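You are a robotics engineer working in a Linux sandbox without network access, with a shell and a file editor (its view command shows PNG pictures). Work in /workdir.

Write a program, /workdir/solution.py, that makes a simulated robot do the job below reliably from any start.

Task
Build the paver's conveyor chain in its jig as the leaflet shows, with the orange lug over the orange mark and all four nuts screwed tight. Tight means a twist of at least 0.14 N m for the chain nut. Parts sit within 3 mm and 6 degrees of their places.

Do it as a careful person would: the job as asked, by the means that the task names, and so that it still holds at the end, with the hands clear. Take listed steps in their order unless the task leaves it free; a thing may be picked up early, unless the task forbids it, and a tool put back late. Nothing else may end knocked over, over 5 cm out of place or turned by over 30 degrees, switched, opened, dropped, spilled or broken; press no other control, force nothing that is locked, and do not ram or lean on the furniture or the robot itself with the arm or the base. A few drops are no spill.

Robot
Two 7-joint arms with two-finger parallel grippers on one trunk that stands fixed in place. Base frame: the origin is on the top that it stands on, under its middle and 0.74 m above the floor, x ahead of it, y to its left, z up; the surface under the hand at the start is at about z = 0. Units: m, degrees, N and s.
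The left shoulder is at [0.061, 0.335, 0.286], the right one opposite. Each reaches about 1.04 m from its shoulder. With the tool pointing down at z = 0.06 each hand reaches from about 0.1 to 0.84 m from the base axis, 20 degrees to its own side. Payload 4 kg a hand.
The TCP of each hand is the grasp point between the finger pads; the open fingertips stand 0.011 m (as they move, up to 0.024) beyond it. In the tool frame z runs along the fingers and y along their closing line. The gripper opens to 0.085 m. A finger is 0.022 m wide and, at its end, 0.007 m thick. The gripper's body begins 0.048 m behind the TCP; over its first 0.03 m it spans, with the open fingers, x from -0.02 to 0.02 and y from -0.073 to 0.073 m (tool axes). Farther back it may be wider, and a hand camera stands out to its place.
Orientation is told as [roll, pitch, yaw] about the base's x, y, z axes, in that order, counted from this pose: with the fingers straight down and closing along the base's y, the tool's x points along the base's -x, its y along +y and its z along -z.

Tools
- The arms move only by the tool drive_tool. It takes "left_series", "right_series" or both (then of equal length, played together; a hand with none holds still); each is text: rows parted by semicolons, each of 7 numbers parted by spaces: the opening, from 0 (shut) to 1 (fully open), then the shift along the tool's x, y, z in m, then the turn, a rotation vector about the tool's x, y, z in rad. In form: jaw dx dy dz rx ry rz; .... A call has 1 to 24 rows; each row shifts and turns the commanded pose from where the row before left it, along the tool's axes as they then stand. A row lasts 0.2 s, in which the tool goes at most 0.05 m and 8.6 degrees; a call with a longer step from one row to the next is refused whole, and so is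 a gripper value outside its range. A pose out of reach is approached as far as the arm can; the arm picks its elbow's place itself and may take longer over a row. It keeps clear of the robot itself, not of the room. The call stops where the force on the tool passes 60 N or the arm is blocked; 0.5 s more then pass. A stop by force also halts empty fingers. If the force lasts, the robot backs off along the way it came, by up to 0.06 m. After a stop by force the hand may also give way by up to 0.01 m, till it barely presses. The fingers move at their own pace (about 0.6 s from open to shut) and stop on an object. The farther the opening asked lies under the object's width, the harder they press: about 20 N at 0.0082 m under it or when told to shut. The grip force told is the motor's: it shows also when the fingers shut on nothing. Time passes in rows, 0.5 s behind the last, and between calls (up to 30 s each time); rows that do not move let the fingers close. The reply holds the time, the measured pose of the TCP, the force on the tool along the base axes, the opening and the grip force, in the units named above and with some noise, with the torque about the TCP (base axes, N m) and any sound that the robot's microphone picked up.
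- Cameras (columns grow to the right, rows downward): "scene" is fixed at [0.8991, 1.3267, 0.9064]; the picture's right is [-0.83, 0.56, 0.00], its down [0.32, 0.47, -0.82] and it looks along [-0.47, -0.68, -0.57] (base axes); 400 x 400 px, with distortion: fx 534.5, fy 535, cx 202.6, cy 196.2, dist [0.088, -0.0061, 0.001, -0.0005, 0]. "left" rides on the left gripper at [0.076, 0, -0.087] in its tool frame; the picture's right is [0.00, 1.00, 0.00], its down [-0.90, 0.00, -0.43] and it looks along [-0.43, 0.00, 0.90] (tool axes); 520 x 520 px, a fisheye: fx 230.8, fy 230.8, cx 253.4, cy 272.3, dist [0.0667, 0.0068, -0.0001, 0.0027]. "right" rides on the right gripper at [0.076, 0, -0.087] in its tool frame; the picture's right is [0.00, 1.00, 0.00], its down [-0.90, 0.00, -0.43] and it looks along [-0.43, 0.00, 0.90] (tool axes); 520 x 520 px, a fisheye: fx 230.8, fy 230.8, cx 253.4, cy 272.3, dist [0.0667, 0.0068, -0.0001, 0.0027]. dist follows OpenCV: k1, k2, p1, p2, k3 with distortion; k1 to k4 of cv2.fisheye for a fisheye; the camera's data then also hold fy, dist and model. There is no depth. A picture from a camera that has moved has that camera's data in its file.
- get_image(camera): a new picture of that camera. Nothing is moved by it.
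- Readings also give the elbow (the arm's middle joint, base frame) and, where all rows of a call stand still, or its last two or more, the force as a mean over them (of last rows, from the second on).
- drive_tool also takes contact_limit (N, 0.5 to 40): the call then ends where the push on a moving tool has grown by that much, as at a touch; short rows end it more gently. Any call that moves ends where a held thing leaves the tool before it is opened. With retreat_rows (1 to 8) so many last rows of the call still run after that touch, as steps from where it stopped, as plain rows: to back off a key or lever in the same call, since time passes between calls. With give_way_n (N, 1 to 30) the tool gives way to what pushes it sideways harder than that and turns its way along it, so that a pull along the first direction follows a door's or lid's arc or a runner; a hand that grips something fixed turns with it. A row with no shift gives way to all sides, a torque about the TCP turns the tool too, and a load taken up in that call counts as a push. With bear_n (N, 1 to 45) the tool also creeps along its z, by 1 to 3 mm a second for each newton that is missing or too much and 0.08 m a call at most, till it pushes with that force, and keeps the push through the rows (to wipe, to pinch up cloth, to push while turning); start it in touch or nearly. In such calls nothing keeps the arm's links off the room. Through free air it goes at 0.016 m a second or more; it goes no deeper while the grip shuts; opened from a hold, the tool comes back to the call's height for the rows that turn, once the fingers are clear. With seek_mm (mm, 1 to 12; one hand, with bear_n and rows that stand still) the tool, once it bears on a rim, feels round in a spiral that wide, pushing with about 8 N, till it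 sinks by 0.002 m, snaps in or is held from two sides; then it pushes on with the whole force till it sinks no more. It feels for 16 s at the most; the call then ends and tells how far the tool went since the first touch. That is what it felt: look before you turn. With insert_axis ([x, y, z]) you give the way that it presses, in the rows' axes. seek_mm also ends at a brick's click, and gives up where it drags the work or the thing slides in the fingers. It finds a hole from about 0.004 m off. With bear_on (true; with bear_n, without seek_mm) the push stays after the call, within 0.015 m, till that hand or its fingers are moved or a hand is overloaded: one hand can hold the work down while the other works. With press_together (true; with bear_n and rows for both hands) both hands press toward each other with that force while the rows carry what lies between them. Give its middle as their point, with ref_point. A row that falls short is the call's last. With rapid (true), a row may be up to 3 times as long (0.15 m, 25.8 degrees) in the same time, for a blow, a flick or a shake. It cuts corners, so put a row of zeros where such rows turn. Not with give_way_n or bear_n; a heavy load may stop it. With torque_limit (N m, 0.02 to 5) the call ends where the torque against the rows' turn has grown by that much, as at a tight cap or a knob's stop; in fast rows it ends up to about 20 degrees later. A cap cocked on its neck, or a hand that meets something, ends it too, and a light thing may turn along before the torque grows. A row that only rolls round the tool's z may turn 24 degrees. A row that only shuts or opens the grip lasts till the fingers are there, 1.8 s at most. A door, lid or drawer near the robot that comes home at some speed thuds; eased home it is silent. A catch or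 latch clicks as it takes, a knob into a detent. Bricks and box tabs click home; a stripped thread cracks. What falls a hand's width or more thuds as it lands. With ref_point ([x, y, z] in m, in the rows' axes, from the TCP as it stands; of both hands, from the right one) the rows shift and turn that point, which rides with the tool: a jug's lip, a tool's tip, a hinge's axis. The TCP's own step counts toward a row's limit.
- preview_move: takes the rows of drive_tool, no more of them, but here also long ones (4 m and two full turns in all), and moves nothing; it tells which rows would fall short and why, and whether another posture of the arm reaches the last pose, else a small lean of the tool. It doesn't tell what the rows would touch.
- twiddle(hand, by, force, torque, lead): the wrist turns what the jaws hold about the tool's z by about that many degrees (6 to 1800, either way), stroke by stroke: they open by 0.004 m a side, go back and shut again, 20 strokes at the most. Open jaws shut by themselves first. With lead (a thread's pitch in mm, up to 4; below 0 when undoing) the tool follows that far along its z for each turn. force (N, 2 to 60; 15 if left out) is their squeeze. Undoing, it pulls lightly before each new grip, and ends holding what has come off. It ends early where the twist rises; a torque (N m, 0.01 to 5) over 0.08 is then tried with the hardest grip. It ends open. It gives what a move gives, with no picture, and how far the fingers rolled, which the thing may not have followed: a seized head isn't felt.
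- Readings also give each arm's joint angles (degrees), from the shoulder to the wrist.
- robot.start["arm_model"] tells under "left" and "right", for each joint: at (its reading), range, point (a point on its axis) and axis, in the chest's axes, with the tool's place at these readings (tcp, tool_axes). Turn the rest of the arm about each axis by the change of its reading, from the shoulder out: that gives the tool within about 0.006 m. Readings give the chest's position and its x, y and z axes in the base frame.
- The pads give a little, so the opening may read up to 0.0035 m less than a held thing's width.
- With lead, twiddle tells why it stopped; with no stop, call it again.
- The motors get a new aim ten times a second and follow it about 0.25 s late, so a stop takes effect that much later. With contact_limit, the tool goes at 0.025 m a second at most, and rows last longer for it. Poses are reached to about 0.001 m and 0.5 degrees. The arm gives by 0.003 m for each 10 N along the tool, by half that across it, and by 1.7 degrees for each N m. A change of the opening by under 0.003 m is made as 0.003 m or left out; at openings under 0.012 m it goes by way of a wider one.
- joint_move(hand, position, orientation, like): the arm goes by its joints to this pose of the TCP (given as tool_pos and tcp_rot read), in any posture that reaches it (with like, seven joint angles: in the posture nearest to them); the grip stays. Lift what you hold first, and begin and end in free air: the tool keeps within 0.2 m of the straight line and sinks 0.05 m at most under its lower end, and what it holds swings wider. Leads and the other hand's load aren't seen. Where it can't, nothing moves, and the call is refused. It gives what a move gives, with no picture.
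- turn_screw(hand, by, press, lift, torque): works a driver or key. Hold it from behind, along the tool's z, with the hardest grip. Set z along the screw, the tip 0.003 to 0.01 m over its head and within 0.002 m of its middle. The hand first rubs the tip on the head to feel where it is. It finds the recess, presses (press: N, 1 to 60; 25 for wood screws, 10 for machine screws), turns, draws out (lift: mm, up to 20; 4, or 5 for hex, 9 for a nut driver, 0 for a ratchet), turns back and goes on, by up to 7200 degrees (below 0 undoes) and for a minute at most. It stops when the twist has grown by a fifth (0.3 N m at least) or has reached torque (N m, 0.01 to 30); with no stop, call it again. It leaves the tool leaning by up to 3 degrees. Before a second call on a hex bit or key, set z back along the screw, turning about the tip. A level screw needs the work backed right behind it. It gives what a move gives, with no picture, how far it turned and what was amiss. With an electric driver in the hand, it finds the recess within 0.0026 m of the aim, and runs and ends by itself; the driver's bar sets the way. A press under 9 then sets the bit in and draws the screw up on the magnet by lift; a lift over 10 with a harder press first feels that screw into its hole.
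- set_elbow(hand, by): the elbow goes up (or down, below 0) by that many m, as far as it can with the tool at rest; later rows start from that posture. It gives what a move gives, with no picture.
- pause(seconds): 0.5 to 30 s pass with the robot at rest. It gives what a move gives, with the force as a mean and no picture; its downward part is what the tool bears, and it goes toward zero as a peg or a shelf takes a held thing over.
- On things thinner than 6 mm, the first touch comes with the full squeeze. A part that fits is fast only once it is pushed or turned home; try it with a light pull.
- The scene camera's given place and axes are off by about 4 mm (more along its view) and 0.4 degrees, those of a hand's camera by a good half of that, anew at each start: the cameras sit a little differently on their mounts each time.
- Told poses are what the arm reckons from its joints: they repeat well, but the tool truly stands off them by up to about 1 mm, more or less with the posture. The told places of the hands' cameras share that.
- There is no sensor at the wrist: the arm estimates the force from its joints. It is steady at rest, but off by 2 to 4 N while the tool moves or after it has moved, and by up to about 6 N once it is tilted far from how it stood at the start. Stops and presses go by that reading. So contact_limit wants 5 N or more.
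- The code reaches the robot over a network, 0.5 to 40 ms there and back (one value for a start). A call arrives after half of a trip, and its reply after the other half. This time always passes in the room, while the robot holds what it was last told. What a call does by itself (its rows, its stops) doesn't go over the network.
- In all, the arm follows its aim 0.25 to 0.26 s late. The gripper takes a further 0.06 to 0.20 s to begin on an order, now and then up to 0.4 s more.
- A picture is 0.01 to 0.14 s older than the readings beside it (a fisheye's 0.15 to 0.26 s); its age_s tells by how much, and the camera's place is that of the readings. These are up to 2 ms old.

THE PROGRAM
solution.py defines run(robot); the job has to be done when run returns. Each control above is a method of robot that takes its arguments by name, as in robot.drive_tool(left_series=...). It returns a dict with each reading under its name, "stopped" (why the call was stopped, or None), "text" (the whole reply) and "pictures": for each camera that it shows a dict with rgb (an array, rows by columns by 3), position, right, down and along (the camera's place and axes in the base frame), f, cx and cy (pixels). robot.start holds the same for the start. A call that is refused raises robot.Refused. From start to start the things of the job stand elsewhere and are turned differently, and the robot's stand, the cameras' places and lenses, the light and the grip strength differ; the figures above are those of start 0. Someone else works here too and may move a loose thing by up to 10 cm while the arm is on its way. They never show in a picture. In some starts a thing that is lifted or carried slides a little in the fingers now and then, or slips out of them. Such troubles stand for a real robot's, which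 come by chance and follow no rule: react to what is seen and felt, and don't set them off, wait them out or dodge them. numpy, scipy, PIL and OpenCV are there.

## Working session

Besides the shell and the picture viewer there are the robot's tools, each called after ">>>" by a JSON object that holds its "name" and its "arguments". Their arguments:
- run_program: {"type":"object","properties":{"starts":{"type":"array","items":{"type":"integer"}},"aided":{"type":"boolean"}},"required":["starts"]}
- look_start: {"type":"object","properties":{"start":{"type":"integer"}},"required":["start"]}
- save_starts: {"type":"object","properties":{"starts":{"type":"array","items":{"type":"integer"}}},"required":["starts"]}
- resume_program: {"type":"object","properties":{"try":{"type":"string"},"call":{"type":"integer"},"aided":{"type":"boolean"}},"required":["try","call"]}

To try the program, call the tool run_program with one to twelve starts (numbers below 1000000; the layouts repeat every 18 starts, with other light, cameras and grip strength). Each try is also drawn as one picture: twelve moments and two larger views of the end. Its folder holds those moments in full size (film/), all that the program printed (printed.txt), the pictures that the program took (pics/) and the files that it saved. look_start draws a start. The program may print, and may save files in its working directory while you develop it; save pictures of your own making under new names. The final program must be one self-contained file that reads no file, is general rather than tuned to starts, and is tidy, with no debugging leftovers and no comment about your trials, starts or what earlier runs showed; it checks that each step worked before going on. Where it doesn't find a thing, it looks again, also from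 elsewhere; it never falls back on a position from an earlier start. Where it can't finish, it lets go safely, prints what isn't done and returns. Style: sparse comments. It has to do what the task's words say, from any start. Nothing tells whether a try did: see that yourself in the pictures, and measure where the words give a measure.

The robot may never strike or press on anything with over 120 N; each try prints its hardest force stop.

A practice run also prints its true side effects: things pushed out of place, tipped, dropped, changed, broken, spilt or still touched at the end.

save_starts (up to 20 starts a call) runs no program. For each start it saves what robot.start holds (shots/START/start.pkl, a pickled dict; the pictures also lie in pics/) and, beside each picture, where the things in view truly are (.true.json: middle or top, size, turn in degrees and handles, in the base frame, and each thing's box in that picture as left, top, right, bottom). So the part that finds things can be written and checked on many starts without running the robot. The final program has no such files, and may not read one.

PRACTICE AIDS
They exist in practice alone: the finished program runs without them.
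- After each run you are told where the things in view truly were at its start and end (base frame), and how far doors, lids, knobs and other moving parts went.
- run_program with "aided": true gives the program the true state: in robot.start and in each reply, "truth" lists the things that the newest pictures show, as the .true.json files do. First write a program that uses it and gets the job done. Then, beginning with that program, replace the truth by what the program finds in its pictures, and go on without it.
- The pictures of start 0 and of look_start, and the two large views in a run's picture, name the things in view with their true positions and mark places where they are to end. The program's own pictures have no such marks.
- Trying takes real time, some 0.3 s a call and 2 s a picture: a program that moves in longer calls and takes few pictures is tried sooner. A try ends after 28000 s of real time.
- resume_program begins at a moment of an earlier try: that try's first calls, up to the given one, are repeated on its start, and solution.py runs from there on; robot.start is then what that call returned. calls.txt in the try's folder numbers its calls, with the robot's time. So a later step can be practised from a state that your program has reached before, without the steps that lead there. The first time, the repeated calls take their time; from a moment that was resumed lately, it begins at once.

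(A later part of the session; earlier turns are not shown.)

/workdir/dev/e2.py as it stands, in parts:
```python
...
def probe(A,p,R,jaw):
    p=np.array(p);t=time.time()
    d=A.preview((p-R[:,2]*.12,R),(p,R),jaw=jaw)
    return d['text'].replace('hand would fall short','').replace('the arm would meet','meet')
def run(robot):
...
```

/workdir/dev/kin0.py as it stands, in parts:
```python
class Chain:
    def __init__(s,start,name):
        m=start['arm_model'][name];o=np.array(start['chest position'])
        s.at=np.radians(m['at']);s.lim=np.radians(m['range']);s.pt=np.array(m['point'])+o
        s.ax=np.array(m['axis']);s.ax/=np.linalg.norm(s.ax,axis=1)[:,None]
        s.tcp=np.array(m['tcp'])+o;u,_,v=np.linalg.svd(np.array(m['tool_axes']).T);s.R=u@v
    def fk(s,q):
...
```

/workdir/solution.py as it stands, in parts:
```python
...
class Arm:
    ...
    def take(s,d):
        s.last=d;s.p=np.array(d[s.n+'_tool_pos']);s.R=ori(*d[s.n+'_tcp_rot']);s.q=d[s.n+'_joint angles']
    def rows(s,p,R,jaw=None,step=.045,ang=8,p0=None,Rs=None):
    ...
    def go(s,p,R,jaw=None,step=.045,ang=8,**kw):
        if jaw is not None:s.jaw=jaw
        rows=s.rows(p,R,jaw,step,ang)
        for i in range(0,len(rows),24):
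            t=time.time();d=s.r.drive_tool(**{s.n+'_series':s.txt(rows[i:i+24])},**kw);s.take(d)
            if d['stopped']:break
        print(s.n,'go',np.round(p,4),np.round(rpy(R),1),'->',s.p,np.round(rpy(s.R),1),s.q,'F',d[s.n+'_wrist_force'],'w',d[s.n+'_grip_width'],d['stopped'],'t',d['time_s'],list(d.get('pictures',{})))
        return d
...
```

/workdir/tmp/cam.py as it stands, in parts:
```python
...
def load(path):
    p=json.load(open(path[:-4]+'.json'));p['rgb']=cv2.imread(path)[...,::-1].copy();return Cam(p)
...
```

View /workdir/tmp/a.png

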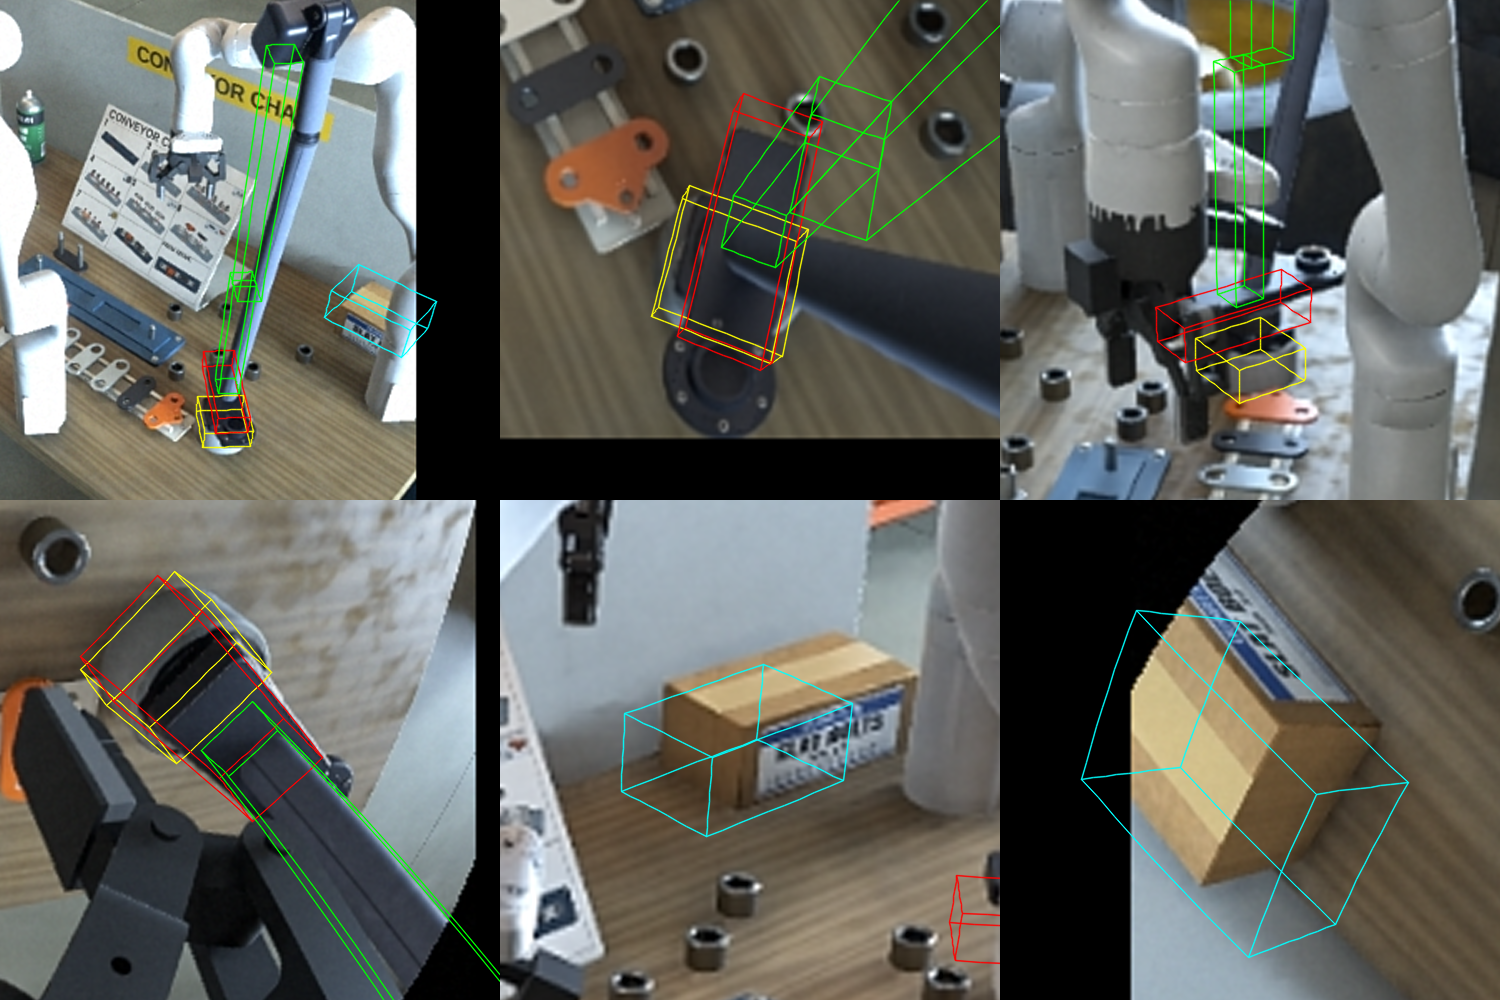

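```bash
cd /workdir && mkdir -p src && cat > src/10_geom.py <<'E'
"""Builds the paver's conveyor chain in its jig.

The hand cameras are calibrated on the jig. Parts are found and measured by fitting their
known shapes to picture edges, on the bench, in the fingers and after each is fitted.
Lengths are in m; angles are in degrees unless they are joint angles or rotation vectors.
"""
import itertools

import cv2
import numpy as np
from scipy.spatial.transform import Rotation

UP = np.array([0.0, 0.0, 1.0])
TOOL_DOWN = np.diag([-1.0, 1.0, -1.0])


class Trouble(Exception):
    """A step did not work and may be tried again."""


# ---------------------------------------------------------------- geometry

def turn(vector):
    return cv2.Rodrigues(np.asarray(vector, float))[0]


def turn_vector(matrix):
    return Rotation.from_matrix(matrix).as_rotvec()


def about(axis, degrees):
    return turn(np.eye(3)["xyz".index(axis)] * np.radians(degrees))


def swing(source, target):
    """The least turn that takes one unit vector to another, as a rotation vector."""
    axis = np.cross(source, target)
    sine = np.linalg.norm(axis)
    return axis * np.arctan2(sine, source @ target) / max(sine, 1e-9)


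def norm(vectors):
    return np.linalg.norm(vectors, axis=-1)


def wrap(degrees, period=360):
    return (degrees + period / 2) % period - period / 2


class Pose:
    def __init__(self, p=(0, 0, 0), R=np.eye(3)):
        self.p, self.R = np.array(p, float), np.array(R, float)

    def __matmul__(self, other):
        return Pose(self(other.p), self.R @ other.R)

    def __call__(self, points):
        return np.asarray(points) @ self.R.T + self.p

    def local(self, points):
        return (np.asarray(points) - self.p) @ self.R

    def inverse(self):
        return Pose(-self.p @ self.R, self.R.T)

    def shifted(self, shift):
        return Pose(self.p + shift, self.R)

    def nudged(self, step):
        """Shifted by step[:3] and turned about its origin by step[3:], in its own axes."""
        return self @ Pose(step[:3], turn(step[3:]))

    @property
    def yaw(self):
        return np.degrees(np.arctan2(self.R[1, 0], self.R[0, 0]))

    @property
    def tilt(self):
        return np.degrees(np.arccos(np.clip(self.R[2, 2], -1, 1)))


def level(x, y, z=0.0, yaw=0.0):
    return Pose((x, y, z), about("z", yaw))


def pointing_down(yaw, pitch=0.0):
    return about("z", yaw) @ TOOL_DOWN @ about("y", pitch)


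class Solid:
    """A convex polygon grown by a radius and drawn out from z0 to z1, with bores (x, y, r)."""

    def __init__(self, corners, radius, z0, z1, bores=(), chamfer=0.0):
        self.corners = np.array(corners, float).reshape(-1, 2)
        self.sides = np.roll(self.corners, -1, axis=0) - self.corners
        self.radius, self.z0, self.z1 = radius, z0, z1
        self.bores, self.chamfer = bores, chamfer

    def distance(self, points):
        offset = points[..., None, :2] - self.corners
        along = (offset * self.sides).sum(-1) / np.maximum((self.sides ** 2).sum(-1), 1e-12)
        flat = norm(offset - np.clip(along, 0, 1)[..., None] * self.sides).min(-1)
        if len(self.corners) > 2:
            left = self.sides[:, 0] * offset[..., 1] - self.sides[:, 1] * offset[..., 0]
            flat = np.where((left > 0).all(-1), -flat, flat)
        flat = flat - self.radius
        for x, y, r in self.bores:
            flat = np.maximum(flat, r - norm(points[..., :2] - (x, y)))
        tall = np.maximum(self.z0 - points[..., 2], points[..., 2] - self.z1)
        outside = np.hypot(np.maximum(flat, 0), np.maximum(tall, 0))
        return outside + np.minimum(np.maximum(flat, tall), 0)


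def block(x0, x1, y0, y1, z0, z1, radius=0.0):
    x0, x1, y0, y1 = x0 + radius, x1 - radius, y0 + radius, y1 - radius
    return Solid([(x0, y0), (x1, y0), (x1, y1), (x0, y1)], radius, z0, z1)


class Body:
    def __init__(self, solids, pose=Pose()):
        self.solids, self.pose = solids, pose

    def distance(self, points):
        points = self.pose.local(points)
        return np.min([solid.distance(points) for solid in self.solids], axis=0)


def rod(a, b, radius):
    a, b = np.array(a, float), np.array(b, float)
    length = norm(b - a)
    return Body([Solid((0, 0), radius, 0, length)], Pose(a, turn(swing(UP, (b - a) / length))))


def clearance(balls, bodies):
    """The least gap between balls (rows of x, y, z, radius) and bodies."""
    return min(((body.distance(balls[:, :3]) - balls[:, 3]).min() for body in bodies), default=1.0)


def carried(pose, balls):
    return np.column_stack([pose(balls[:, :3]), balls[:, 3]])

E
cat > src/30_arm.py <<'E'

# ---------------------------------------------------------------- the robot

FULL_OPENING = 0.085
WRIST_TO_TCP = 0.3095
UPPER_ARM, FOREARM = 0.4208, 0.3144
HAND_BALLS = [
    (0, 0, -0.088, 0.038), (0, 0, -0.13, 0.04), (0, 0, -0.18, 0.04), (0, 0, -0.24, 0.042),
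    (0, 0, -0.31, 0.05), (0.082, 0, -0.102, 0.022), (0.05, 0, -0.125, 0.018),
    (0.065, 0.02, -0.17, 0.028), (0.065, -0.02, -0.17, 0.028), (-0.055, 0, -0.115, 0.026)]
TRUNK = [
    rod((0, 0, 0), (0, 0, 0.09), 0.045), Body([block(-0.12, 0.08, -0.026, 0.026, 0.08, 0.11)]),
    rod((0, 0, 0.1), (-0.09, 0, 0.8), 0.022), rod((-0.11, 0, 0.83), (0.0, 0, 0.83), 0.055),
    rod((0.06, 0.33, 0), (0.06, 0.33, 0.33), 0.05), rod((0.06, -0.33, 0), (0.06, -0.33, 0.33), 0.05)]


def fingertip(opening):
    """How far the fingertips stand beyond the TCP."""
    return np.sqrt(0.057 ** 2 - (opening / 2 - 0.005) ** 2) - 0.0325


def hand_balls(opening):
    tip, half = fingertip(opening), opening / 2
    finger = [(x, half + 0.0035, tip - 0.0035, 0.0035) for x in (-0.008, 0, 0.008)]
    finger += [(x, half + 0.005, tip - depth, 0.005) for x in (-0.006, 0.006) for depth in (0.012, 0.022)]
    finger += [(0, half + 0.01, tip - 0.036, 0.011), (0, half + 0.016, tip - 0.058, 0.017),
               (0, 0.04 + 0.16 * opening, -0.075, 0.02)]
    return np.array(finger + [(x, -y, z, r) for x, y, z, r in finger] + HAND_BALLS)


class Linkage:
    """The kinematics of one arm."""

    def __init__(self, start, name):
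        model = start["arm_model"][name]
        chest = Pose(start["chest position"], np.array(start["chest axes"]).T)
        self.rest, self.limits = np.radians(model["at"]), np.radians(model["range"])
        self.points = chest(model["point"])
        self.axes = np.array(model["axis"]) @ chest.R.T
        self.axes /= norm(self.axes)[:, None]
        self.tool = chest @ Pose(model["tcp"], turn(turn_vector(np.array(model["tool_axes"]).T)))
        self.shoulder = np.append(self.points[0, :2], self.points[1, 2])
        self.sense = np.sign(self.axes[0, 2])

    def forward(self, q):
        R, shift, points, axes = np.eye(3), np.zeros(3), [], []
        for point, axis, angle in zip(self.points, self.axes, q - self.rest):
            points.append(R @ point + shift)
            axes.append(R @ axis)
            R = R @ turn(axis * angle)
            shift = points[-1] - R @ point
        return Pose(shift, R) @ self.tool, np.array(points), np.array(axes)

    def follow(self, q, goal):
        """The joints near q that give the goal pose, or None."""
        for _ in range(12):
            tool, points, axes = self.forward(q)
            error = np.append(goal.p - tool.p, 0.3 * cv2.Rodrigues(goal.R @ tool.R.T)[0])
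            if norm(error) < 1e-3:
                spare = np.minimum(q - self.limits[:, 0], self.limits[:, 1] - q)
                return q if (spare > np.radians([3, 3, 3, 1, 3, 3, 4])).all() else None
            jacobian = np.hstack([np.cross(axes, tool.p - points), 0.3 * axes]).T
            step = jacobian.T @ np.linalg.solve(jacobian @ jacobian.T + 1e-4 * np.eye(6), error)
            q = q + step * min(1.0, 0.4 / norm(step))
        return None

    def polar(self, pose, q=None):
        """Wrist distance and heading, TCP height, and the tool's yaw and lean from that heading."""
        wrist = pose.p - WRIST_TO_TCP * pose.R[:, 2] - self.shoulder
        heading = np.degrees(np.arctan2(wrist[1], wrist[0]))
        R = about("z", -heading) @ pose.R
        lean = swing(-UP, R[:, 2])
        yaw = Pose(R=turn(-lean) @ R @ TOOL_DOWN).yaw % 360
        if q is not None:
            by_joint = 180 + self.sense * np.degrees(q[6])
            yaw = by_joint + wrap(yaw - by_joint)
        return np.array([norm(wrist[:2]), heading, pose.p[2], yaw, lean[0], lean[1]])

    def from_polar(self, polar):
        distance, heading, z, yaw, *lean = polar
        facing = about("z", heading)
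        R = facing @ turn(lean + [0]) @ pointing_down(yaw)
        p = self.shoulder + distance * facing[:, 0] + WRIST_TO_TCP * R[:, 2]
        return Pose((p[0], p[1], z), R)

    def upright(self, pose):
        """The elbow-up joints for a pose, or None."""
        distance, heading, z, yaw, _, lean = self.polar(pose)
        height = z - WRIST_TO_TCP * pose.R[2, 2] - self.shoulder[2]
        span = np.hypot(distance, height)
        if not 0.24 < span < 0.725:
            return None
        elbow = np.arccos((span ** 2 - UPPER_ARM ** 2 - FOREARM ** 2) / (2 * UPPER_ARM * FOREARM))
        lift = np.arctan2(distance, height) - np.arcsin(FOREARM * np.sin(elbow) / span)
        q = [self.sense * np.radians(heading), lift, 0, elbow, 0, np.pi - lift - elbow + lean,
             self.sense * np.radians(yaw - 180)]
        return self.follow(np.array(q), pose)

    def balls(self, q):
        points = self.forward(q)[1]
        upper = np.column_stack([np.linspace(points[1], points[3], 8)[3:], np.full(5, 0.052)])
        fore = np.column_stack([np.linspace(points[3], points[5], 7)[1:], np.full(6, 0.045)])
        return np.vstack([upper, fore])


def subdivide(pose_at, start):
    """Poses along pose_at(0..1) that lie no more than a row apart."""
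    count = 1
    while True:
        poses = [start] + [pose_at(k / count) for k in range(1, count + 1)]
        worst = max(max(norm(b.p - a.p) / 0.047, norm(turn_vector(a.R.T @ b.R)) / 0.143)
                    for a, b in zip(poses, poses[1:]))
        if worst <= 1:
            return poses[1:]
        count = max(count + 1, int(count * worst))


def straight(start, goal):
    spin = turn_vector(start.R.T @ goal.R)
    return subdivide(lambda t: Pose(start.p + t * (goal.p - start.p), start.R @ turn(t * spin)), start)


class Hand:
    def __init__(self, robot, name):
        self.robot, self.name = robot, name
        self.linkage = Linkage(robot.start, name)
        self.opening = FULL_OPENING
        self.mount_error = np.zeros(6)
        self.load = np.zeros((0, 4))
        self.read(robot.start, lost=True)

    def read(self, reply, lost=False):
        """Takes the readings; the commanded pose is estimated afresh when it is lost."""
        def value(key):
            return np.array(reply[f"{self.name}_{key}"], float)
        R = Rotation.from_euler("xyz", value("tcp_rot"), degrees=True).as_matrix() @ TOOL_DOWN
        self.pose = Pose(value("tool_pos"), R)
        self.q = np.radians(value("joint angles"))
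        self.width, self.force = float(value("grip_width")), value("wrist_force")
        self.reply = reply
        if lost:
            self.aim, self.agreed = self.pose, 1

    def rows(self, poses):
        rows = []
        for a, b in zip([self.aim] + poses, poses):
            step = [self.opening / FULL_OPENING, *a.local(b.p), *turn_vector(a.R.T @ b.R)]
            rows.append(" ".join(f"{value:.6f}" for value in step))
        return {f"{self.name}_series": "; ".join(rows)}

    def drive(self, poses, **options):
        """Runs through the poses; returns why it was stopped, if it was."""
        for first in range(0, len(poses), 24):
            batch = poses[first:first + 24]
            reply = self.robot.drive_tool(**self.rows(batch), **options)
            self.read(reply)
            miss = self.pose.p - batch[-1].p
            twist = turn_vector(batch[-1].R.T @ self.pose.R)
            if reply["stopped"] or norm(miss) > 0.004 or norm(twist) > 0.03:
                self.read(reply, lost=True)
                return reply["stopped"] or "fell short"
            self.agreed = min(self.agreed + 1, 12)
            self.aim = Pose(batch[-1].p + miss / self.agreed, batch[-1].R @ turn(twist / self.agreed))
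        return None

    def move(self, goal, **options):
        return self.drive(straight(self.aim, goal), **options)

    def jaws(self, opening):
        self.opening = min(opening, FULL_OPENING)
        self.read(self.robot.drive_tool(**self.rows([self.aim])))

    def reaches(self, poses):
        every = -(-len(poses) // 24)
        reply = self.robot.preview_move(**self.rows(poses[::-every][::-1]))
        return "fall short" not in reply["text"]

    def shape(self, pose, opening=None):
        balls = hand_balls(self.opening if opening is None else opening)
        return carried(pose, np.vstack([balls, self.load]))

    def bodies(self):
        tool, points, _ = self.linkage.forward(self.q)
        return [rod(points[1], points[3], 0.055), rod(points[3], points[5], 0.05),
                rod(points[5] - 0.05 * tool.R[:, 2], tool((0, 0, 0.02)), 0.075)]

    def routes(self, goal, floor):
        """Ways round the shoulder to the goal, the more direct ones first."""
        a, b = self.linkage.polar(self.aim, self.q), self.linkage.polar(goal)
        for extra, tuck in itertools.product((0, 0.05, 0.12, 0.2), (False, True)):
            keys = [a, a.copy(), b.copy(), b]
            for key in keys[1:3]:
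                key[2] = max(key[2], floor + extra)
            if tuck:
                keys[2:2] = [np.array([0.3, k[1], k[2], 180, 0, 0]) for k in keys[1:3]]
            route = [self.aim]
            for one, two in zip(keys, keys[1:]):
                if norm(two - one) > 1e-6:
                    route += subdivide(
                        lambda t: self.linkage.from_polar(one + t * (two - one)), route[-1])
            yield route[1:] or [goal]

    def sweep_gap(self, poses, bodies):
        """The least gap to the bodies on the way through the poses; below 0 if out of reach."""
        q, balls = self.q, []
        for pose in poses:
            q = self.linkage.follow(q, pose)
            if q is None:
                return -1.0
            balls += [self.linkage.balls(q), self.shape(pose)]
        return clearance(np.vstack(balls), bodies)

    def travel(self, goal, bodies, floor):
        """Goes to the goal clear of the bodies, crossing at the floor height or above."""
        need = min(0.012, clearance(self.shape(self.aim), bodies) - 0.002,
                   clearance(self.shape(goal), bodies) - 0.002)
        for route in self.routes(goal, floor):
            if self.sweep_gap(route, bodies) > max(need, -0.02) and self.reaches(route):
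                why = self.drive(route)
                if why:
                    raise Trouble(f"the {self.name} arm was stopped on its way: {why}")
                return True
        return False

E
cat > dev/e4.py <<'E'
def run(robot):
    np.set_printoptions(precision=4,suppress=True)
    L,R=Hand(robot,'left'),Hand(robot,'right')
    J=level(.3465,.2137,0,45)
    room=[Body([block(-.8,.8,-.6,-.41,0,.42),block(-.65,-.38,-.42,-.28,0,.1),block(-.2,.2,-.05,.05,0,.05),block(-.8,.8,-.5,.34,-.1,0)],J),
          Body([block(-.22,.27,-.3,0,0,.31)],J@Pose((0,-.15,0),about('x',30)))]
    def go(H,pose,floor=.13,pic=True):
        O=R if H is L else L
        ok=H.travel(pose,room+TRUNK+O.bodies(),floor)
        print(H.name,ok,pose.p,np.round((H.pose.p-pose.p)*1e3,1),np.round(np.degrees(H.q)),H.reply['time_s'])
        if pic:
            robot.drive_tool(**H.rows([H.aim]));robot.get_image(camera=H.name)
    park={L:[.3,100,.3,180,0,0],R:[.3,150,.3,180,0,0]}
    go(R,R.linkage.from_polar(np.array(park[R],float)),.25,False)
    L.jaws(.085)
    for x,y,z,yaw in((.30,.50,.25,100),(.52,.52,.25,90),(.56,.34,.25,60),(.30,.22,.25,45),(.26,-.04,.25,0),(.15,.05,.25,-45)):
        go(L,Pose((x,y,z),pointing_down(yaw)))
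    for yaw in (20,110,200,290):
        go(L,Pose(J((0,0,.13)),pointing_down(yaw)))
    go(L,L.linkage.from_polar(np.array(park[L],float)),.25,False)
    for yaw in (100,190,280,10):
        go(R,Pose(J((-.03,0,.13)),pointing_down(yaw)))
    go(R,Pose((.1,.14,.14),pointing_down(135)))
E
cat src/10_geom.py src/30_arm.py dev/e4.py > solution.py
```

```text
(no output)
```

>>> {"name": "run_program", "arguments": {"starts": [0]}}

```text
start 0: the program ran to its end; ended at 65 s after 62 calls; force stops 0; side effects: none; picture: runs/005_start0/film.png
truly, at the start (base frame, m): pin link middle [0.56, 0.402, 0.032], turned 119.0 degrees; pin link middle [0.615, 0.535, 0.032], turned -86.0 degrees; bushed link middle [0.369, 0.089, 0.019], turned 22.0 degrees; inner side bar middle [0.251, 0.291, 0.016], turned -42.0 degrees; bushed link middle [0.27, 0.552, 0.019], turned 42.0 degrees; inner side bar middle [0.184, 0.241, 0.016], turned -45.0 degrees; bushed link middle [0.332, 0.413, 0.019], turned 152.0 degrees; inner side bar middle [0.138, 0.195, 0.016], turned -45.0 degrees; chain roller middle [0.001, 0.213, 0.013], turned 45.0 degrees; chain roller middle [0.129, 0.001, 0.013], turned 19.0 degrees; chain roller middle [0.298, 0.021, 0.013], turned -134.0 degrees; chain roller middle [0.2, -0.187, 0.013], turned 131.0 degrees; chain roller middle [0.201, -0.078, 0.013], turned -173.0 degrees; chain roller middle [0.175, 0.037, 0.013], turned -49.0 degrees; outer side bar middle [0.091, 0.148, 0.016], turned -45.0 degrees; slat lug bar middle [0.037, 0.093, 0.016], turned -45.0 degrees
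truly, at the end (base frame, m): pin link middle [0.56, 0.402, 0.032], turned 119.0 degrees; pin link middle [0.615, 0.535, 0.032], turned -86.0 degrees; bushed link middle [0.369, 0.089, 0.019], turned 22.0 degrees; inner side bar middle [0.251, 0.291, 0.016], turned -42.0 degrees; bushed link middle [0.27, 0.552, 0.019], turned 42.0 degrees; inner side bar middle [0.184, 0.241, 0.016], turned -45.0 degrees; bushed link middle [0.332, 0.413, 0.019], turned 152.0 degrees; inner side bar middle [0.138, 0.195, 0.016], turned -45.0 degrees; chain roller middle [0.001, 0.213, 0.013], turned 45.0 degrees; chain roller middle [0.129, 0.001, 0.013], turned 19.0 degrees; chain roller middle [0.298, 0.021, 0.013], turned -134.0 degrees; chain roller middle [0.2, -0.187, 0.013], turned 131.0 degrees; chain roller middle [0.201, -0.078, 0.013], turned -173.0 degrees; chain roller middle [0.175, 0.037, 0.013], turned -49.0 degrees; outer side bar middle [0.091, 0.148, 0.016], turned -45.0 degrees; slat lug bar middle [0.037, 0.093, 0.016], turned -45.0 degrees
right False [-0.1996 -0.1799  0.3   ] [574.1 213.4  -9.8] [ 49.  24.   0.  78.   0.  77. 131.] 0.0
left True [0.3  0.5  0.25] [ 0.1 -0.5  0. ] [-14.   2.  23. 116.  -1.  62. 117.] 8.3
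left True [0.52 0.52 0.25] [ 1.  -0.2 -1.3] [-11.  29.  19.  80. -10.  73. 120.] 10.6
left True [0.56 0.34 0.25] [ 0.   0.  -0.2] [  5.  29.  10.  80.  -5.  72. 125.] 12.8
left True [0.3  0.22 0.25] [ 0.8  0.1 -0.2] [ 24.  -2.  -1. 120.   0.  62. 110.] 16.1
left False [ 0.26 -0.04  0.25] [ 40.8 260.1  -0.2] [ 24.  -2.  -1. 120.   0.  62. 110.] 16.1
left False [0.15 0.05 0.25] [150.8 170.1  -0.2] [ 24.  -2.  -1. 120.   0.  62. 110.] 16.1
left True [0.3465 0.2137 0.13  ] [1.2 0.2 0.2] [ 20.  16.  -2. 126.   1.  37. 137.] 20.7
left True [0.3465 0.2137 0.13  ] [-0.2  0.2  0.1] [ 37.  16.  19. 127.  -9.  38.  58.] 24.1
left True [0.3465 0.2137 0.13  ] [-0.2  0.1  0.6] [ 57.  19.  44. 128. -21.  40. -18.] 27.6
left True [0.3465 0.2137 0.13  ] [0.6 0.2 0.5] [ 73.  28.  69. 128. -37.  48. -90.] 31.0
left True [0.0079 0.6256 0.3   ] [ 0.6 -0.3  0. ] [ -1. -22.  77. 109.  22.  77. -28.] 36.6
right True [0.3253 0.1925 0.13  ] [-0.4  0.4  0.3] [  88.   55.   55.   71.  -44.   75. -115.] 44.0
right True [0.3253 0.1925 0.13  ] [ 0.4 -0.4  0.2] [ 80.  49.  36.  71. -28.  69. -34.] 47.5
right True [0.3253 0.1925 0.13  ] [ 0.3 -0.2  0.1] [ 70.  46.  13.  70. -10.  64.  44.] 51.0
right True [0.3253 0.1925 0.13  ] [-0.4  0.4  0.2] [ 59.  46.  -8.  70.   7.  64. 123.] 54.5
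right True [0.1  0.14 0.14] [-0.1 -0.8  0. ] [  97.   32.   19.   96.  -13.   53. -119.] 64.6
```

```bash
cd /workdir && cat > dev/e5.py <<'E'
def run(robot):
    np.set_printoptions(precision=4,suppress=True)
    L,R=Hand(robot,'left'),Hand(robot,'right')
    J=level(.3465,.2137,0,45)
    room=[Body([block(-.8,.8,-.6,-.41,0,.42),block(-.65,-.38,-.42,-.28,0,.1),block(-.2,.2,-.05,.05,0,.05),block(-.8,.8,-.5,.34,-.1,0)],J),
          Body([block(-.22,.27,-.3,0,0,.31)],J@Pose((0,-.15,0),about('x',30)))]
    def st(H,tag): print(H.name,tag,H.pose.p,np.round(np.degrees(H.q)),H.reply['time_s'])
    def go(H,pose,floor=.13):
        O=R if H is L else L
        q=H.q
        for p in next(H.routes(pose,floor)):
            if q is not None:q=H.linkage.follow(q,p)
        ok=H.travel(pose,room+TRUNK+O.bodies(),floor);st(H,ok)
        if q is not None:print('   pred',np.round(np.degrees(q)))
    def roll(H,deg,step):
        n=int(abs(deg)/step)
        why=H.drive([Pose(H.aim.p,about('z',deg*(k+1)/n)@H.aim.R) for k in range(n)]);st(H,('roll',deg,step,why))
    def elbow(H):
        H.read(robot.set_elbow(hand=H.name,by=.3));st(H,'elbow');print((H.pose.p-H.aim.p)*1e3,H.reply['text'][:0],H.reply['stopped'])
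    go(R,R.linkage.from_polar(np.array([.26,-10,.5,300,0,0.])),.25)
    go(L,Pose(J((0,0,.13)),pointing_down(-45)))
    elbow(L)
    roll(L,-276,23);roll(L,276,23);roll(L,-276,8);elbow(L);roll(L,138,23);elbow(L)
    go(L,Pose((.28,-.2,.13),pointing_down(45)));elbow(L)
    go(L,Pose((.6,.6,.13),pointing_down(200)));elbow(L)
    go(L,Pose((.184,.241,.13),pointing_down(135,20)));elbow(L)
    go(L,Pose((.184,.241,.13),pointing_down(135,-20)));elbow(L)
    go(L,Pose((.184,.241,.06),pointing_down(135,20)),0);elbow(L)
    robot.get_image(camera='scene');robot.get_image(camera='left')
    go(L,Pose(J((.128,0,.13)),pointing_down(45,20)));elbow(L)
    go(L,Pose(J((-.128,0,.13)),pointing_down(225,20)));elbow(L)
    robot.get_image(camera='scene')
E
cat src/10_geom.py src/30_arm.py dev/e5.py > solution.py
```

```text
(no output)
```

>>> {"name": "run_program", "arguments": {"starts": [3]}}

```text
start 3: the program ran to its end; ended at 62 s after 34 calls; force stops 0; side effects: none; picture: runs/006_start3/film.png
truly, at the start (base frame, m): pin link middle [0.413, 0.624, 0.032], turned 74.0 degrees; pin link middle [0.721, 0.364, 0.032], turned 74.0 degrees; bushed link middle [0.286, 0.383, 0.019], turned -65.0 degrees; inner side bar middle [0.231, 0.288, 0.016], turned -45.0 degrees; bushed link middle [0.566, 0.486, 0.019], turned -114.0 degrees; inner side bar middle [0.197, 0.237, 0.016], turned -46.0 degrees; bushed link middle [0.286, 0.525, 0.019], turned 131.0 degrees; inner side bar middle [0.122, 0.193, 0.016], turned -45.0 degrees; chain roller middle [0.328, 0.052, 0.013], turned -73.0 degrees; chain roller middle [0.273, -0.02, 0.013], turned 22.0 degrees; chain roller middle [0.47, 0.228, 0.013], turned 132.0 degrees; chain roller middle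 [0.116, -0.038, 0.013], turned -130.0 degrees; chain roller middle [0.249, -0.104, 0.013], turned -95.0 degrees; chain roller middle [0.095, 0.021, 0.013], turned -111.0 degrees; outer side bar middle [0.095, 0.136, 0.016], turned -47.0 degrees; slat lug bar middle [0.037, 0.093, 0.016], turned -45.0 degrees
truly, at the end (base frame, m): pin link middle [0.413, 0.624, 0.032], turned 74.0 degrees; pin link middle [0.721, 0.364, 0.032], turned 74.0 degrees; bushed link middle [0.286, 0.383, 0.019], turned -65.0 degrees; inner side bar middle [0.231, 0.288, 0.016], turned -45.0 degrees; bushed link middle [0.566, 0.486, 0.019], turned -114.0 degrees; inner side bar middle [0.197, 0.237, 0.016], turned -46.0 degrees; bushed link middle [0.286, 0.525, 0.019], turned 131.0 degrees; inner side bar middle [0.122, 0.193, 0.016], turned -45.0 degrees; chain roller middle [0.328, 0.052, 0.013], turned -73.0 degrees; chain roller middle [0.273, -0.02, 0.013], turned 22.0 degrees; chain roller middle [0.47, 0.228, 0.013], turned 132.0 degrees; chain roller middle [0.116, -0.038, 0.013], turned -130.0 degrees; chain roller middle [0.249, -0.104, 0.013], turned -95.0 degrees; chain roller middle [0.095, 0.021, 0.013], turned -111.0 degrees; outer side bar middle [0.095, 0.136, 0.016], turned -47.0 degrees; slat lug bar middle [0.037, 0.093, 0.016], turned -45.0 degrees
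right True [ 0.3153 -0.3757  0.5   ] [ 14.  -6.  20.  76.   2. 110. 117.] 3.1
   pred [ 18.  -6.  23.  76.   3. 109. 116.]
left True [0.3454 0.2129 0.13  ] [  18.   16.   -5.  126.    2.   37. -159.] 6.2
   pred [  17.   17.   -6.  126.    3.   37. -160.]
left elbow [0.3469 0.2139 0.13  ] [  18.   17.   -5.  126.    2.   37. -159.] 7.0
[0.95 0.6  0.  ]  None
left ('roll', -276, 23, None) [0.3468 0.2136 0.1296] [-31.  50. -86. 125.  57.  66.  56.] 11.5
left ('roll', 276, 23, None) [0.3468 0.2135 0.13  ] [ 79.  43.  89. 128. -50.  63. -97.] 15.4
left ('roll', -276, 8, None) [0.3461 0.2134 0.1295] [ 34.  16.  15. 127.  -7.  38. 127.] 23.2
left elbow [0.3462 0.2137 0.1295] [ 34.  16.  15. 127.  -7.  38. 127.] 24.0
[-0.1292  0.2792 -0.3333]  None
left ('roll', 138, 23, None) [0.347  0.2133 0.1296] [ 79.  41.  86. 128. -49.  60.  39.] 26.4
left elbow [0.3463 0.2132 0.1299] [ 44.  17.  27. 127. -13.  38.  -5.] 29.1
[-0.125  -0.2036  0.1   ]  None
left True [ 0.2802 -0.2     0.13  ] [ 60.  46. -13.  72.  10.  64.  61.] 33.4
   pred [ 62.  45. -10.  73.   8.  63.  62.]
left elbow [ 0.2801 -0.1996  0.1302] [ 60.  46. -13.  73.  10.  63.  61.] 34.2
[0.075 0.4   0.2  ]  None
left True [0.6004 0.6002 0.1288] [-12.  51.  32.  65. -26.  70.  22.] 41.1
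   pred [-16.  50.  23.  66. -19.  68.  19.]
left elbow [0.6004 0.6001 0.1296] [-23.  48.   8.  65.  -6.  67.  10.] 42.7
[ 0.36  0.08 -0.28]  None
left False [0.6004 0.6001 0.1296] [-23.  48.   8.  65.  -6.  67.  10.] 42.7
left elbow [0.6002 0.6    0.1294] [-23.  49.   8.  65.  -6.  67.  11.] 43.6
[ 0.16 -0.02 -0.48]  None
left True [0.184  0.242  0.1294] [ 27.  15. -15. 136.   7.  50.  -2.] 48.0
   pred [ 27.  15. -14. 136.   6.  50.  -1.]
left elbow [0.1845 0.2419 0.1295] [ 26.  15. -15. 136.   6.  50.  -1.] 48.8
[ 0.5     0.8091 -0.4455]  None
left False [0.1845 0.2419 0.1295] [ 26.  15. -15. 136.   6.  50.  -1.] 48.8
left elbow [0.1844 0.242  0.1295] [ 26.  15. -15. 136.   6.  50.  -1.] 49.6
[ 0.4     0.9091 -0.4455]  None
left True [0.437  0.3047 0.1298] [-30.  39. -37. 100.   8.  62. 127.] 53.2
   pred [-30.  39. -36. 100.   8.  61. 128.]
left elbow [0.4368 0.3045 0.1298] [-20.  35. -20. 101.  -3.  61. 138.] 54.5
[-0.2089  0.2495 -0.1833]  None
left True [0.2561 0.1237 0.1302] [  97.   21.   39.  129.    9.   40. -112.] 60.7
   pred [  97.   21.   39.  129.   10.   39. -112.]
left elbow [0.2563 0.1235 0.1303] [  88.   20.   27.  129.   16.   41. -120.] 61.9
[0.3005 0.2672 0.2833]  None
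```

```bash
cd /workdir; d=$(ls -d runs/*|tail -1); head -22 $d/printed.txt | cut -c1-200; ls $d/pics | grep png | tr '\n' ' '
```

```text
right True [ 0.3153 -0.3757  0.5   ] [ 14.  -6.  20.  76.   2. 110. 117.] 3.1
   pred [ 18.  -6.  23.  76.   3. 109. 116.]
left True [0.3454 0.2129 0.13  ] [  18.   16.   -5.  126.    2.   37. -159.] 6.2
   pred [  17.   17.   -6.  126.    3.   37. -160.]
left elbow [0.3469 0.2139 0.13  ] [  18.   17.   -5.  126.    2.   37. -159.] 7.0
[0.95 0.6  0.  ]  None
left ('roll', -276, 23, None) [0.3468 0.2136 0.1296] [-31.  50. -86. 125.  57.  66.  56.] 11.5
left ('roll', 276, 23, None) [0.3468 0.2135 0.13  ] [ 79.  43.  89. 128. -50.  63. -97.] 15.4
left ('roll', -276, 8, None) [0.3461 0.2134 0.1295] [ 34.  16.  15. 127.  -7.  38. 127.] 23.2
left elbow [0.3462 0.2137 0.1295] [ 34.  16.  15. 127.  -7.  38. 127.] 24.0
[-0.1292  0.2792 -0.3333]  None
left ('roll', 138, 23, None) [0.347  0.2133 0.1296] [ 79.  41.  86. 128. -49.  60.  39.] 26.4
left elbow [0.3463 0.2132 0.1299] [ 44.  17.  27. 127. -13.  38.  -5.] 29.1
[-0.125  -0.2036  0.1   ]  None
left True [ 0.2802 -0.2     0.13  ] [ 60.  46. -13.  72.  10.  64.  61.] 33.4
   pred [ 62.  45. -10.  73.   8.  63.  62.]
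left elbow [ 0.2801 -0.1996  0.1302] [ 60.  46. -13.  73.  10.  63.  61.] 34.2
[0.075 0.4   0.2  ]  None
left True [0.6004 0.6002 0.1288] [-12.  51.  32.  65. -26.  70.  22.] 41.1
   pred [-16.  50.  23.  66. -19.  68.  19.]
left elbow [0.6004 0.6001 0.1296] [-23.  48.   8.  65.  -6.  67.  10.] 42.7
[ 0.36  0.08 -0.28]  None
000_left.png 000_right.png 000_scene.png 032_scene.png 033_left.png 042_scene.png 
```

```bash
cd /workdir && cat > dev/e4.py <<'E'
def run(robot):
    np.set_printoptions(precision=4,suppress=True)
    L,R=Hand(robot,'left'),Hand(robot,'right')
    J=level(.3465,.2137,0,45)
    room=[Body([block(-.8,.8,-.6,-.41,0,.42),block(-.65,-.38,-.42,-.28,0,.1),block(-.2,.2,-.05,.05,0,.05),block(-.8,.8,-.5,.34,-.1,0)],J),
          Body([block(-.22,.27,-.3,0,0,.31)],J@Pose((0,-.15,0),about('x',30)))]
    import pickle
    log=[]
    def go(H,pose,floor=.13,pic=True):
        O=R if H is L else L
        ok=H.travel(pose,room+TRUNK+O.bodies(),floor)
        if not ok:print('FAIL',H.name,pose.p)
        if abs(H.q[2])>.6: H.read(robot.set_elbow(hand=H.name,by=.3))
        if pic:
            H.read(robot.drive_tool(**H.rows([H.aim])));d=robot.get_image(camera=H.name)
            log.append((H.name,H.pose.p,H.pose.R,H.width,d['pictures'][H.name]))
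    P=lambda H,*a:H.linkage.from_polar(np.array([*a,0,0.]))
    go(R,P(R,.26,-10,.5,300),.25,False)
    for yaw in (290,200,110,20):
        go(L,Pose(J((0,0,.12)),pointing_down(yaw)))
    for r,h,rel in((.27,-25,90),(.26,-72,110),(.48,-62,150),(.43,-18,180),(.54,8,180),(.47,33,180),(.27,40,120)):
        go(L,P(L,r,h,.22,rel))
    go(L,P(L,.36,70,.3,150),.25,False)
    for yaw in (10,280,190,100):
        go(R,Pose(J((-.03,0,.12)),pointing_down(yaw)))
    go(R,Pose((.1,.14,.14),pointing_down(135)))
    pickle.dump(log,open('log.pkl','wb'))
E
cat src/10_geom.py src/30_arm.py dev/e4.py > solution.py
```

```text
(no output)
```

>>> {"name": "run_program", "arguments": {"starts": [1,4,13]}}

```text
start 1: the program ran to its end; ended at 66 s after 71 calls; force stops 0; side effects: none; picture: runs/007_start1/film.png
truly, at the start (base frame, m): pin link middle [0.558, 0.299, 0.032], turned -122.0 degrees; pin link middle [0.497, 0.478, 0.032], turned 52.0 degrees; bushed link middle [0.401, 0.518, 0.019], turned 12.0 degrees; inner side bar middle [0.231, 0.288, 0.016], turned -45.0 degrees; bushed link middle [0.327, 0.425, 0.019], turned -61.0 degrees; inner side bar middle [0.184, 0.241, 0.016], turned -45.0 degrees; bushed link middle [0.669, 0.507, 0.019], turned -8.0 degrees; inner side bar middle [0.138, 0.195, 0.016], turned -45.0 degrees; chain roller middle [0.139, 0.065, 0.013], turned -64.0 degrees; chain roller middle [0.129, -0.03, 0.013], turned -55.0 degrees; chain roller middle [0.281, -0.196, 0.013], turned 84.0 degrees; chain roller middle [0.292, 0.02, 0.013], turned 77.0 degrees; chain roller middle [0.153, -0.131, 0.013], turned 99.0 degrees; chain roller middle [0.234, -0.105, 0.013], turned 134.0 degrees; outer side bar middle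 [0.091, 0.148, 0.016], turned -45.0 degrees; slat lug bar middle [0.037, 0.093, 0.016], turned -45.0 degrees
truly, at the end (base frame, m): pin link middle [0.558, 0.299, 0.032], turned -122.0 degrees; pin link middle [0.497, 0.478, 0.032], turned 52.0 degrees; bushed link middle [0.401, 0.518, 0.019], turned 12.0 degrees; inner side bar middle [0.231, 0.288, 0.016], turned -45.0 degrees; bushed link middle [0.327, 0.425, 0.019], turned -61.0 degrees; inner side bar middle [0.184, 0.241, 0.016], turned -45.0 degrees; bushed link middle [0.669, 0.507, 0.019], turned -8.0 degrees; inner side bar middle [0.138, 0.195, 0.016], turned -45.0 degrees; chain roller middle [0.139, 0.065, 0.013], turned -64.0 degrees; chain roller middle [0.129, -0.03, 0.013], turned -55.0 degrees; chain roller middle [0.281, -0.196, 0.013], turned 84.0 degrees; chain roller middle [0.292, 0.02, 0.013], turned 77.0 degrees; chain roller middle [0.153, -0.131, 0.013], turned 99.0 degrees; chain roller middle [0.234, -0.105, 0.013], turned 134.0 degrees; outer side bar middle [0.091, 0.148, 0.016], turned -45.0 degrees; slat lug bar middle [0.037, 0.093, 0.016], turned -45.0 degrees

start 4: the program ran to its end; ended at 67 s after 71 calls; force stops 0; side effects: none; picture: runs/007_start4/film.png
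truly, at the start (base frame, m): pin link middle [0.51, 0.259, 0.032], turned -139.0 degrees; pin link middle [0.528, 0.531, 0.032], turned 107.0 degrees; bushed link middle [0.261, 0.417, 0.019], turned -45.0 degrees; inner side bar middle [0.231, 0.288, 0.016], turned -45.0 degrees; bushed link middle [0.386, 0.446, 0.019], turned -39.0 degrees; inner side bar middle [0.184, 0.241, 0.016], turned -45.0 degrees; bushed link middle [0.358, 0.559, 0.019], turned -138.0 degrees; inner side bar middle [0.138, 0.195, 0.016], turned -45.0 degrees; chain roller middle [0.146, 0.064, 0.013], turned -170.0 degrees; chain roller middle [0.18, -0.194, 0.013], turned 123.0 degrees; chain roller middle [0.314, -0.061, 0.013], turned -15.0 degrees; chain roller middle [0.183, -0.022, 0.013], turned 42.0 degrees; chain roller middle [0.14, -0.083, 0.013], turned -44.0 degrees; chain roller middle [0.316, 0.047, 0.013], turned 180.0 degrees; outer side bar middle [0.091, 0.148, 0.016], turned -45.0 degrees; slat lug bar middle [0.037, 0.093, 0.016], turned -45.0 degrees
truly, at the end (base frame, m): pin link middle [0.51, 0.259, 0.032], turned -139.0 degrees; pin link middle [0.528, 0.531, 0.032], turned 107.0 degrees; bushed link middle [0.261, 0.417, 0.019], turned -45.0 degrees; inner side bar middle [0.231, 0.288, 0.016], turned -45.0 degrees; bushed link middle [0.386, 0.446, 0.019], turned -39.0 degrees; inner side bar middle [0.184, 0.241, 0.016], turned -45.0 degrees; bushed link middle [0.358, 0.559, 0.019], turned -138.0 degrees; inner side bar middle [0.138, 0.195, 0.016], turned -45.0 degrees; chain roller middle [0.146, 0.064, 0.013], turned -170.0 degrees; chain roller middle [0.18, -0.194, 0.013], turned 123.0 degrees; chain roller middle [0.314, -0.061, 0.013],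 turned -15.0 degrees; chain roller middle [0.183, -0.022, 0.013], turned 42.0 degrees; chain roller middle [0.14, -0.083, 0.013], turned -44.0 degrees; chain roller middle [0.316, 0.047, 0.013], turned 180.0 degrees; outer side bar middle [0.091, 0.148, 0.016], turned -45.0 degrees; slat lug bar middle [0.037, 0.093, 0.016], turned -45.0 degrees

start 13: the program ran to its end; ended at 73 s after 71 calls; force stops 0; side effects: none; picture: runs/007_start13/film.png
truly, at the start (base frame, m): pin link middle [0.501, 0.588, 0.032], turned 132.0 degrees; pin link middle [0.48, 0.189, 0.032], turned 39.0 degrees; bushed link middle [0.237, 0.422, 0.019], turned -171.0 degrees; inner side bar middle [0.231, 0.288, 0.016], turned -45.0 degrees; bushed link middle [0.603, 0.387, 0.019], turned -35.0 degrees; inner side bar middle [0.184, 0.241, 0.016], turned -45.0 degrees; bushed link middle [0.471, 0.481, 0.019], turned -10.0 degrees; inner side bar middle [0.135, 0.191, 0.016], turned -43.0 degrees; chain roller middle [0.201, 0.018, 0.013], turned -30.0 degrees; chain roller middle [-0.048, 0.145, 0.013], turned 3.0 degrees; chain roller middle [0.318, -0.044, 0.013], turned -88.0 degrees; chain roller middle [0.133, 0.038, 0.013], turned -87.0 degrees; chain roller middle [0.293, 0.049, 0.013], turned 118.0 degrees; chain roller middle [0.178, -0.04, 0.013], turned -144.0 degrees; outer side bar middle [0.091, 0.148, 0.016], turned -45.0 degrees; slat lug bar middle [0.037, 0.093, 0.016], turned -45.0 degrees
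truly, at the end (base frame, m): pin link middle [0.501, 0.588, 0.032], turned 132.0 degrees; pin link middle [0.48, 0.189, 0.032], turned 39.0 degrees; bushed link middle [0.237, 0.422, 0.019], turned -171.0 degrees; inner side bar middle [0.231, 0.288, 0.016], turned -45.0 degrees; bushed link middle [0.603, 0.387, 0.019], turned -35.0 degrees; inner side bar middle [0.184, 0.241, 0.016], turned -45.0 degrees; bushed link middle [0.471, 0.481, 0.019], turned -10.0 degrees; inner side bar middle [0.135, 0.191, 0.016], turned -43.0 degrees; chain roller middle [0.201, 0.018, 0.013], turned -30.0 degrees; chain roller middle [-0.048, 0.145, 0.013], turned 3.0 degrees; chain roller middle [0.318, -0.044, 0.013], turned -88.0 degrees; chain roller middle [0.133, 0.038, 0.013], turned -87.0 degrees; chain roller middle [0.293, 0.049, 0.013], turned 118.0 degrees; chain roller middle [0.178, -0.04, 0.013], turned -144.0 degrees; outer side bar middle [0.091, 0.148, 0.016], turned -45.0 degrees; slat lug bar middle [0.037, 0.093, 0.016], turned -45.0 degrees
```

```bash
cd /workdir; cat runs/007*/printed.txt; ls runs/007_start13; python3 - <<'E'
import pickle,cv2,numpy as np
log=pickle.load(open('runs/007_start13/log.pkl','rb'))
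ims=[cv2.resize(l[4]['rgb'][...,::-1],(390,390),interpolation=cv2.INTER_AREA) for l in log]
cv2.imwrite('tmp/a.png',np.vstack([np.hstack(ims[r*4:r*4+4]) for r in range(4)]))
E
```

```text
calls.txt
film
film.png
log.pkl
pics
printed.txt
solution.py
```

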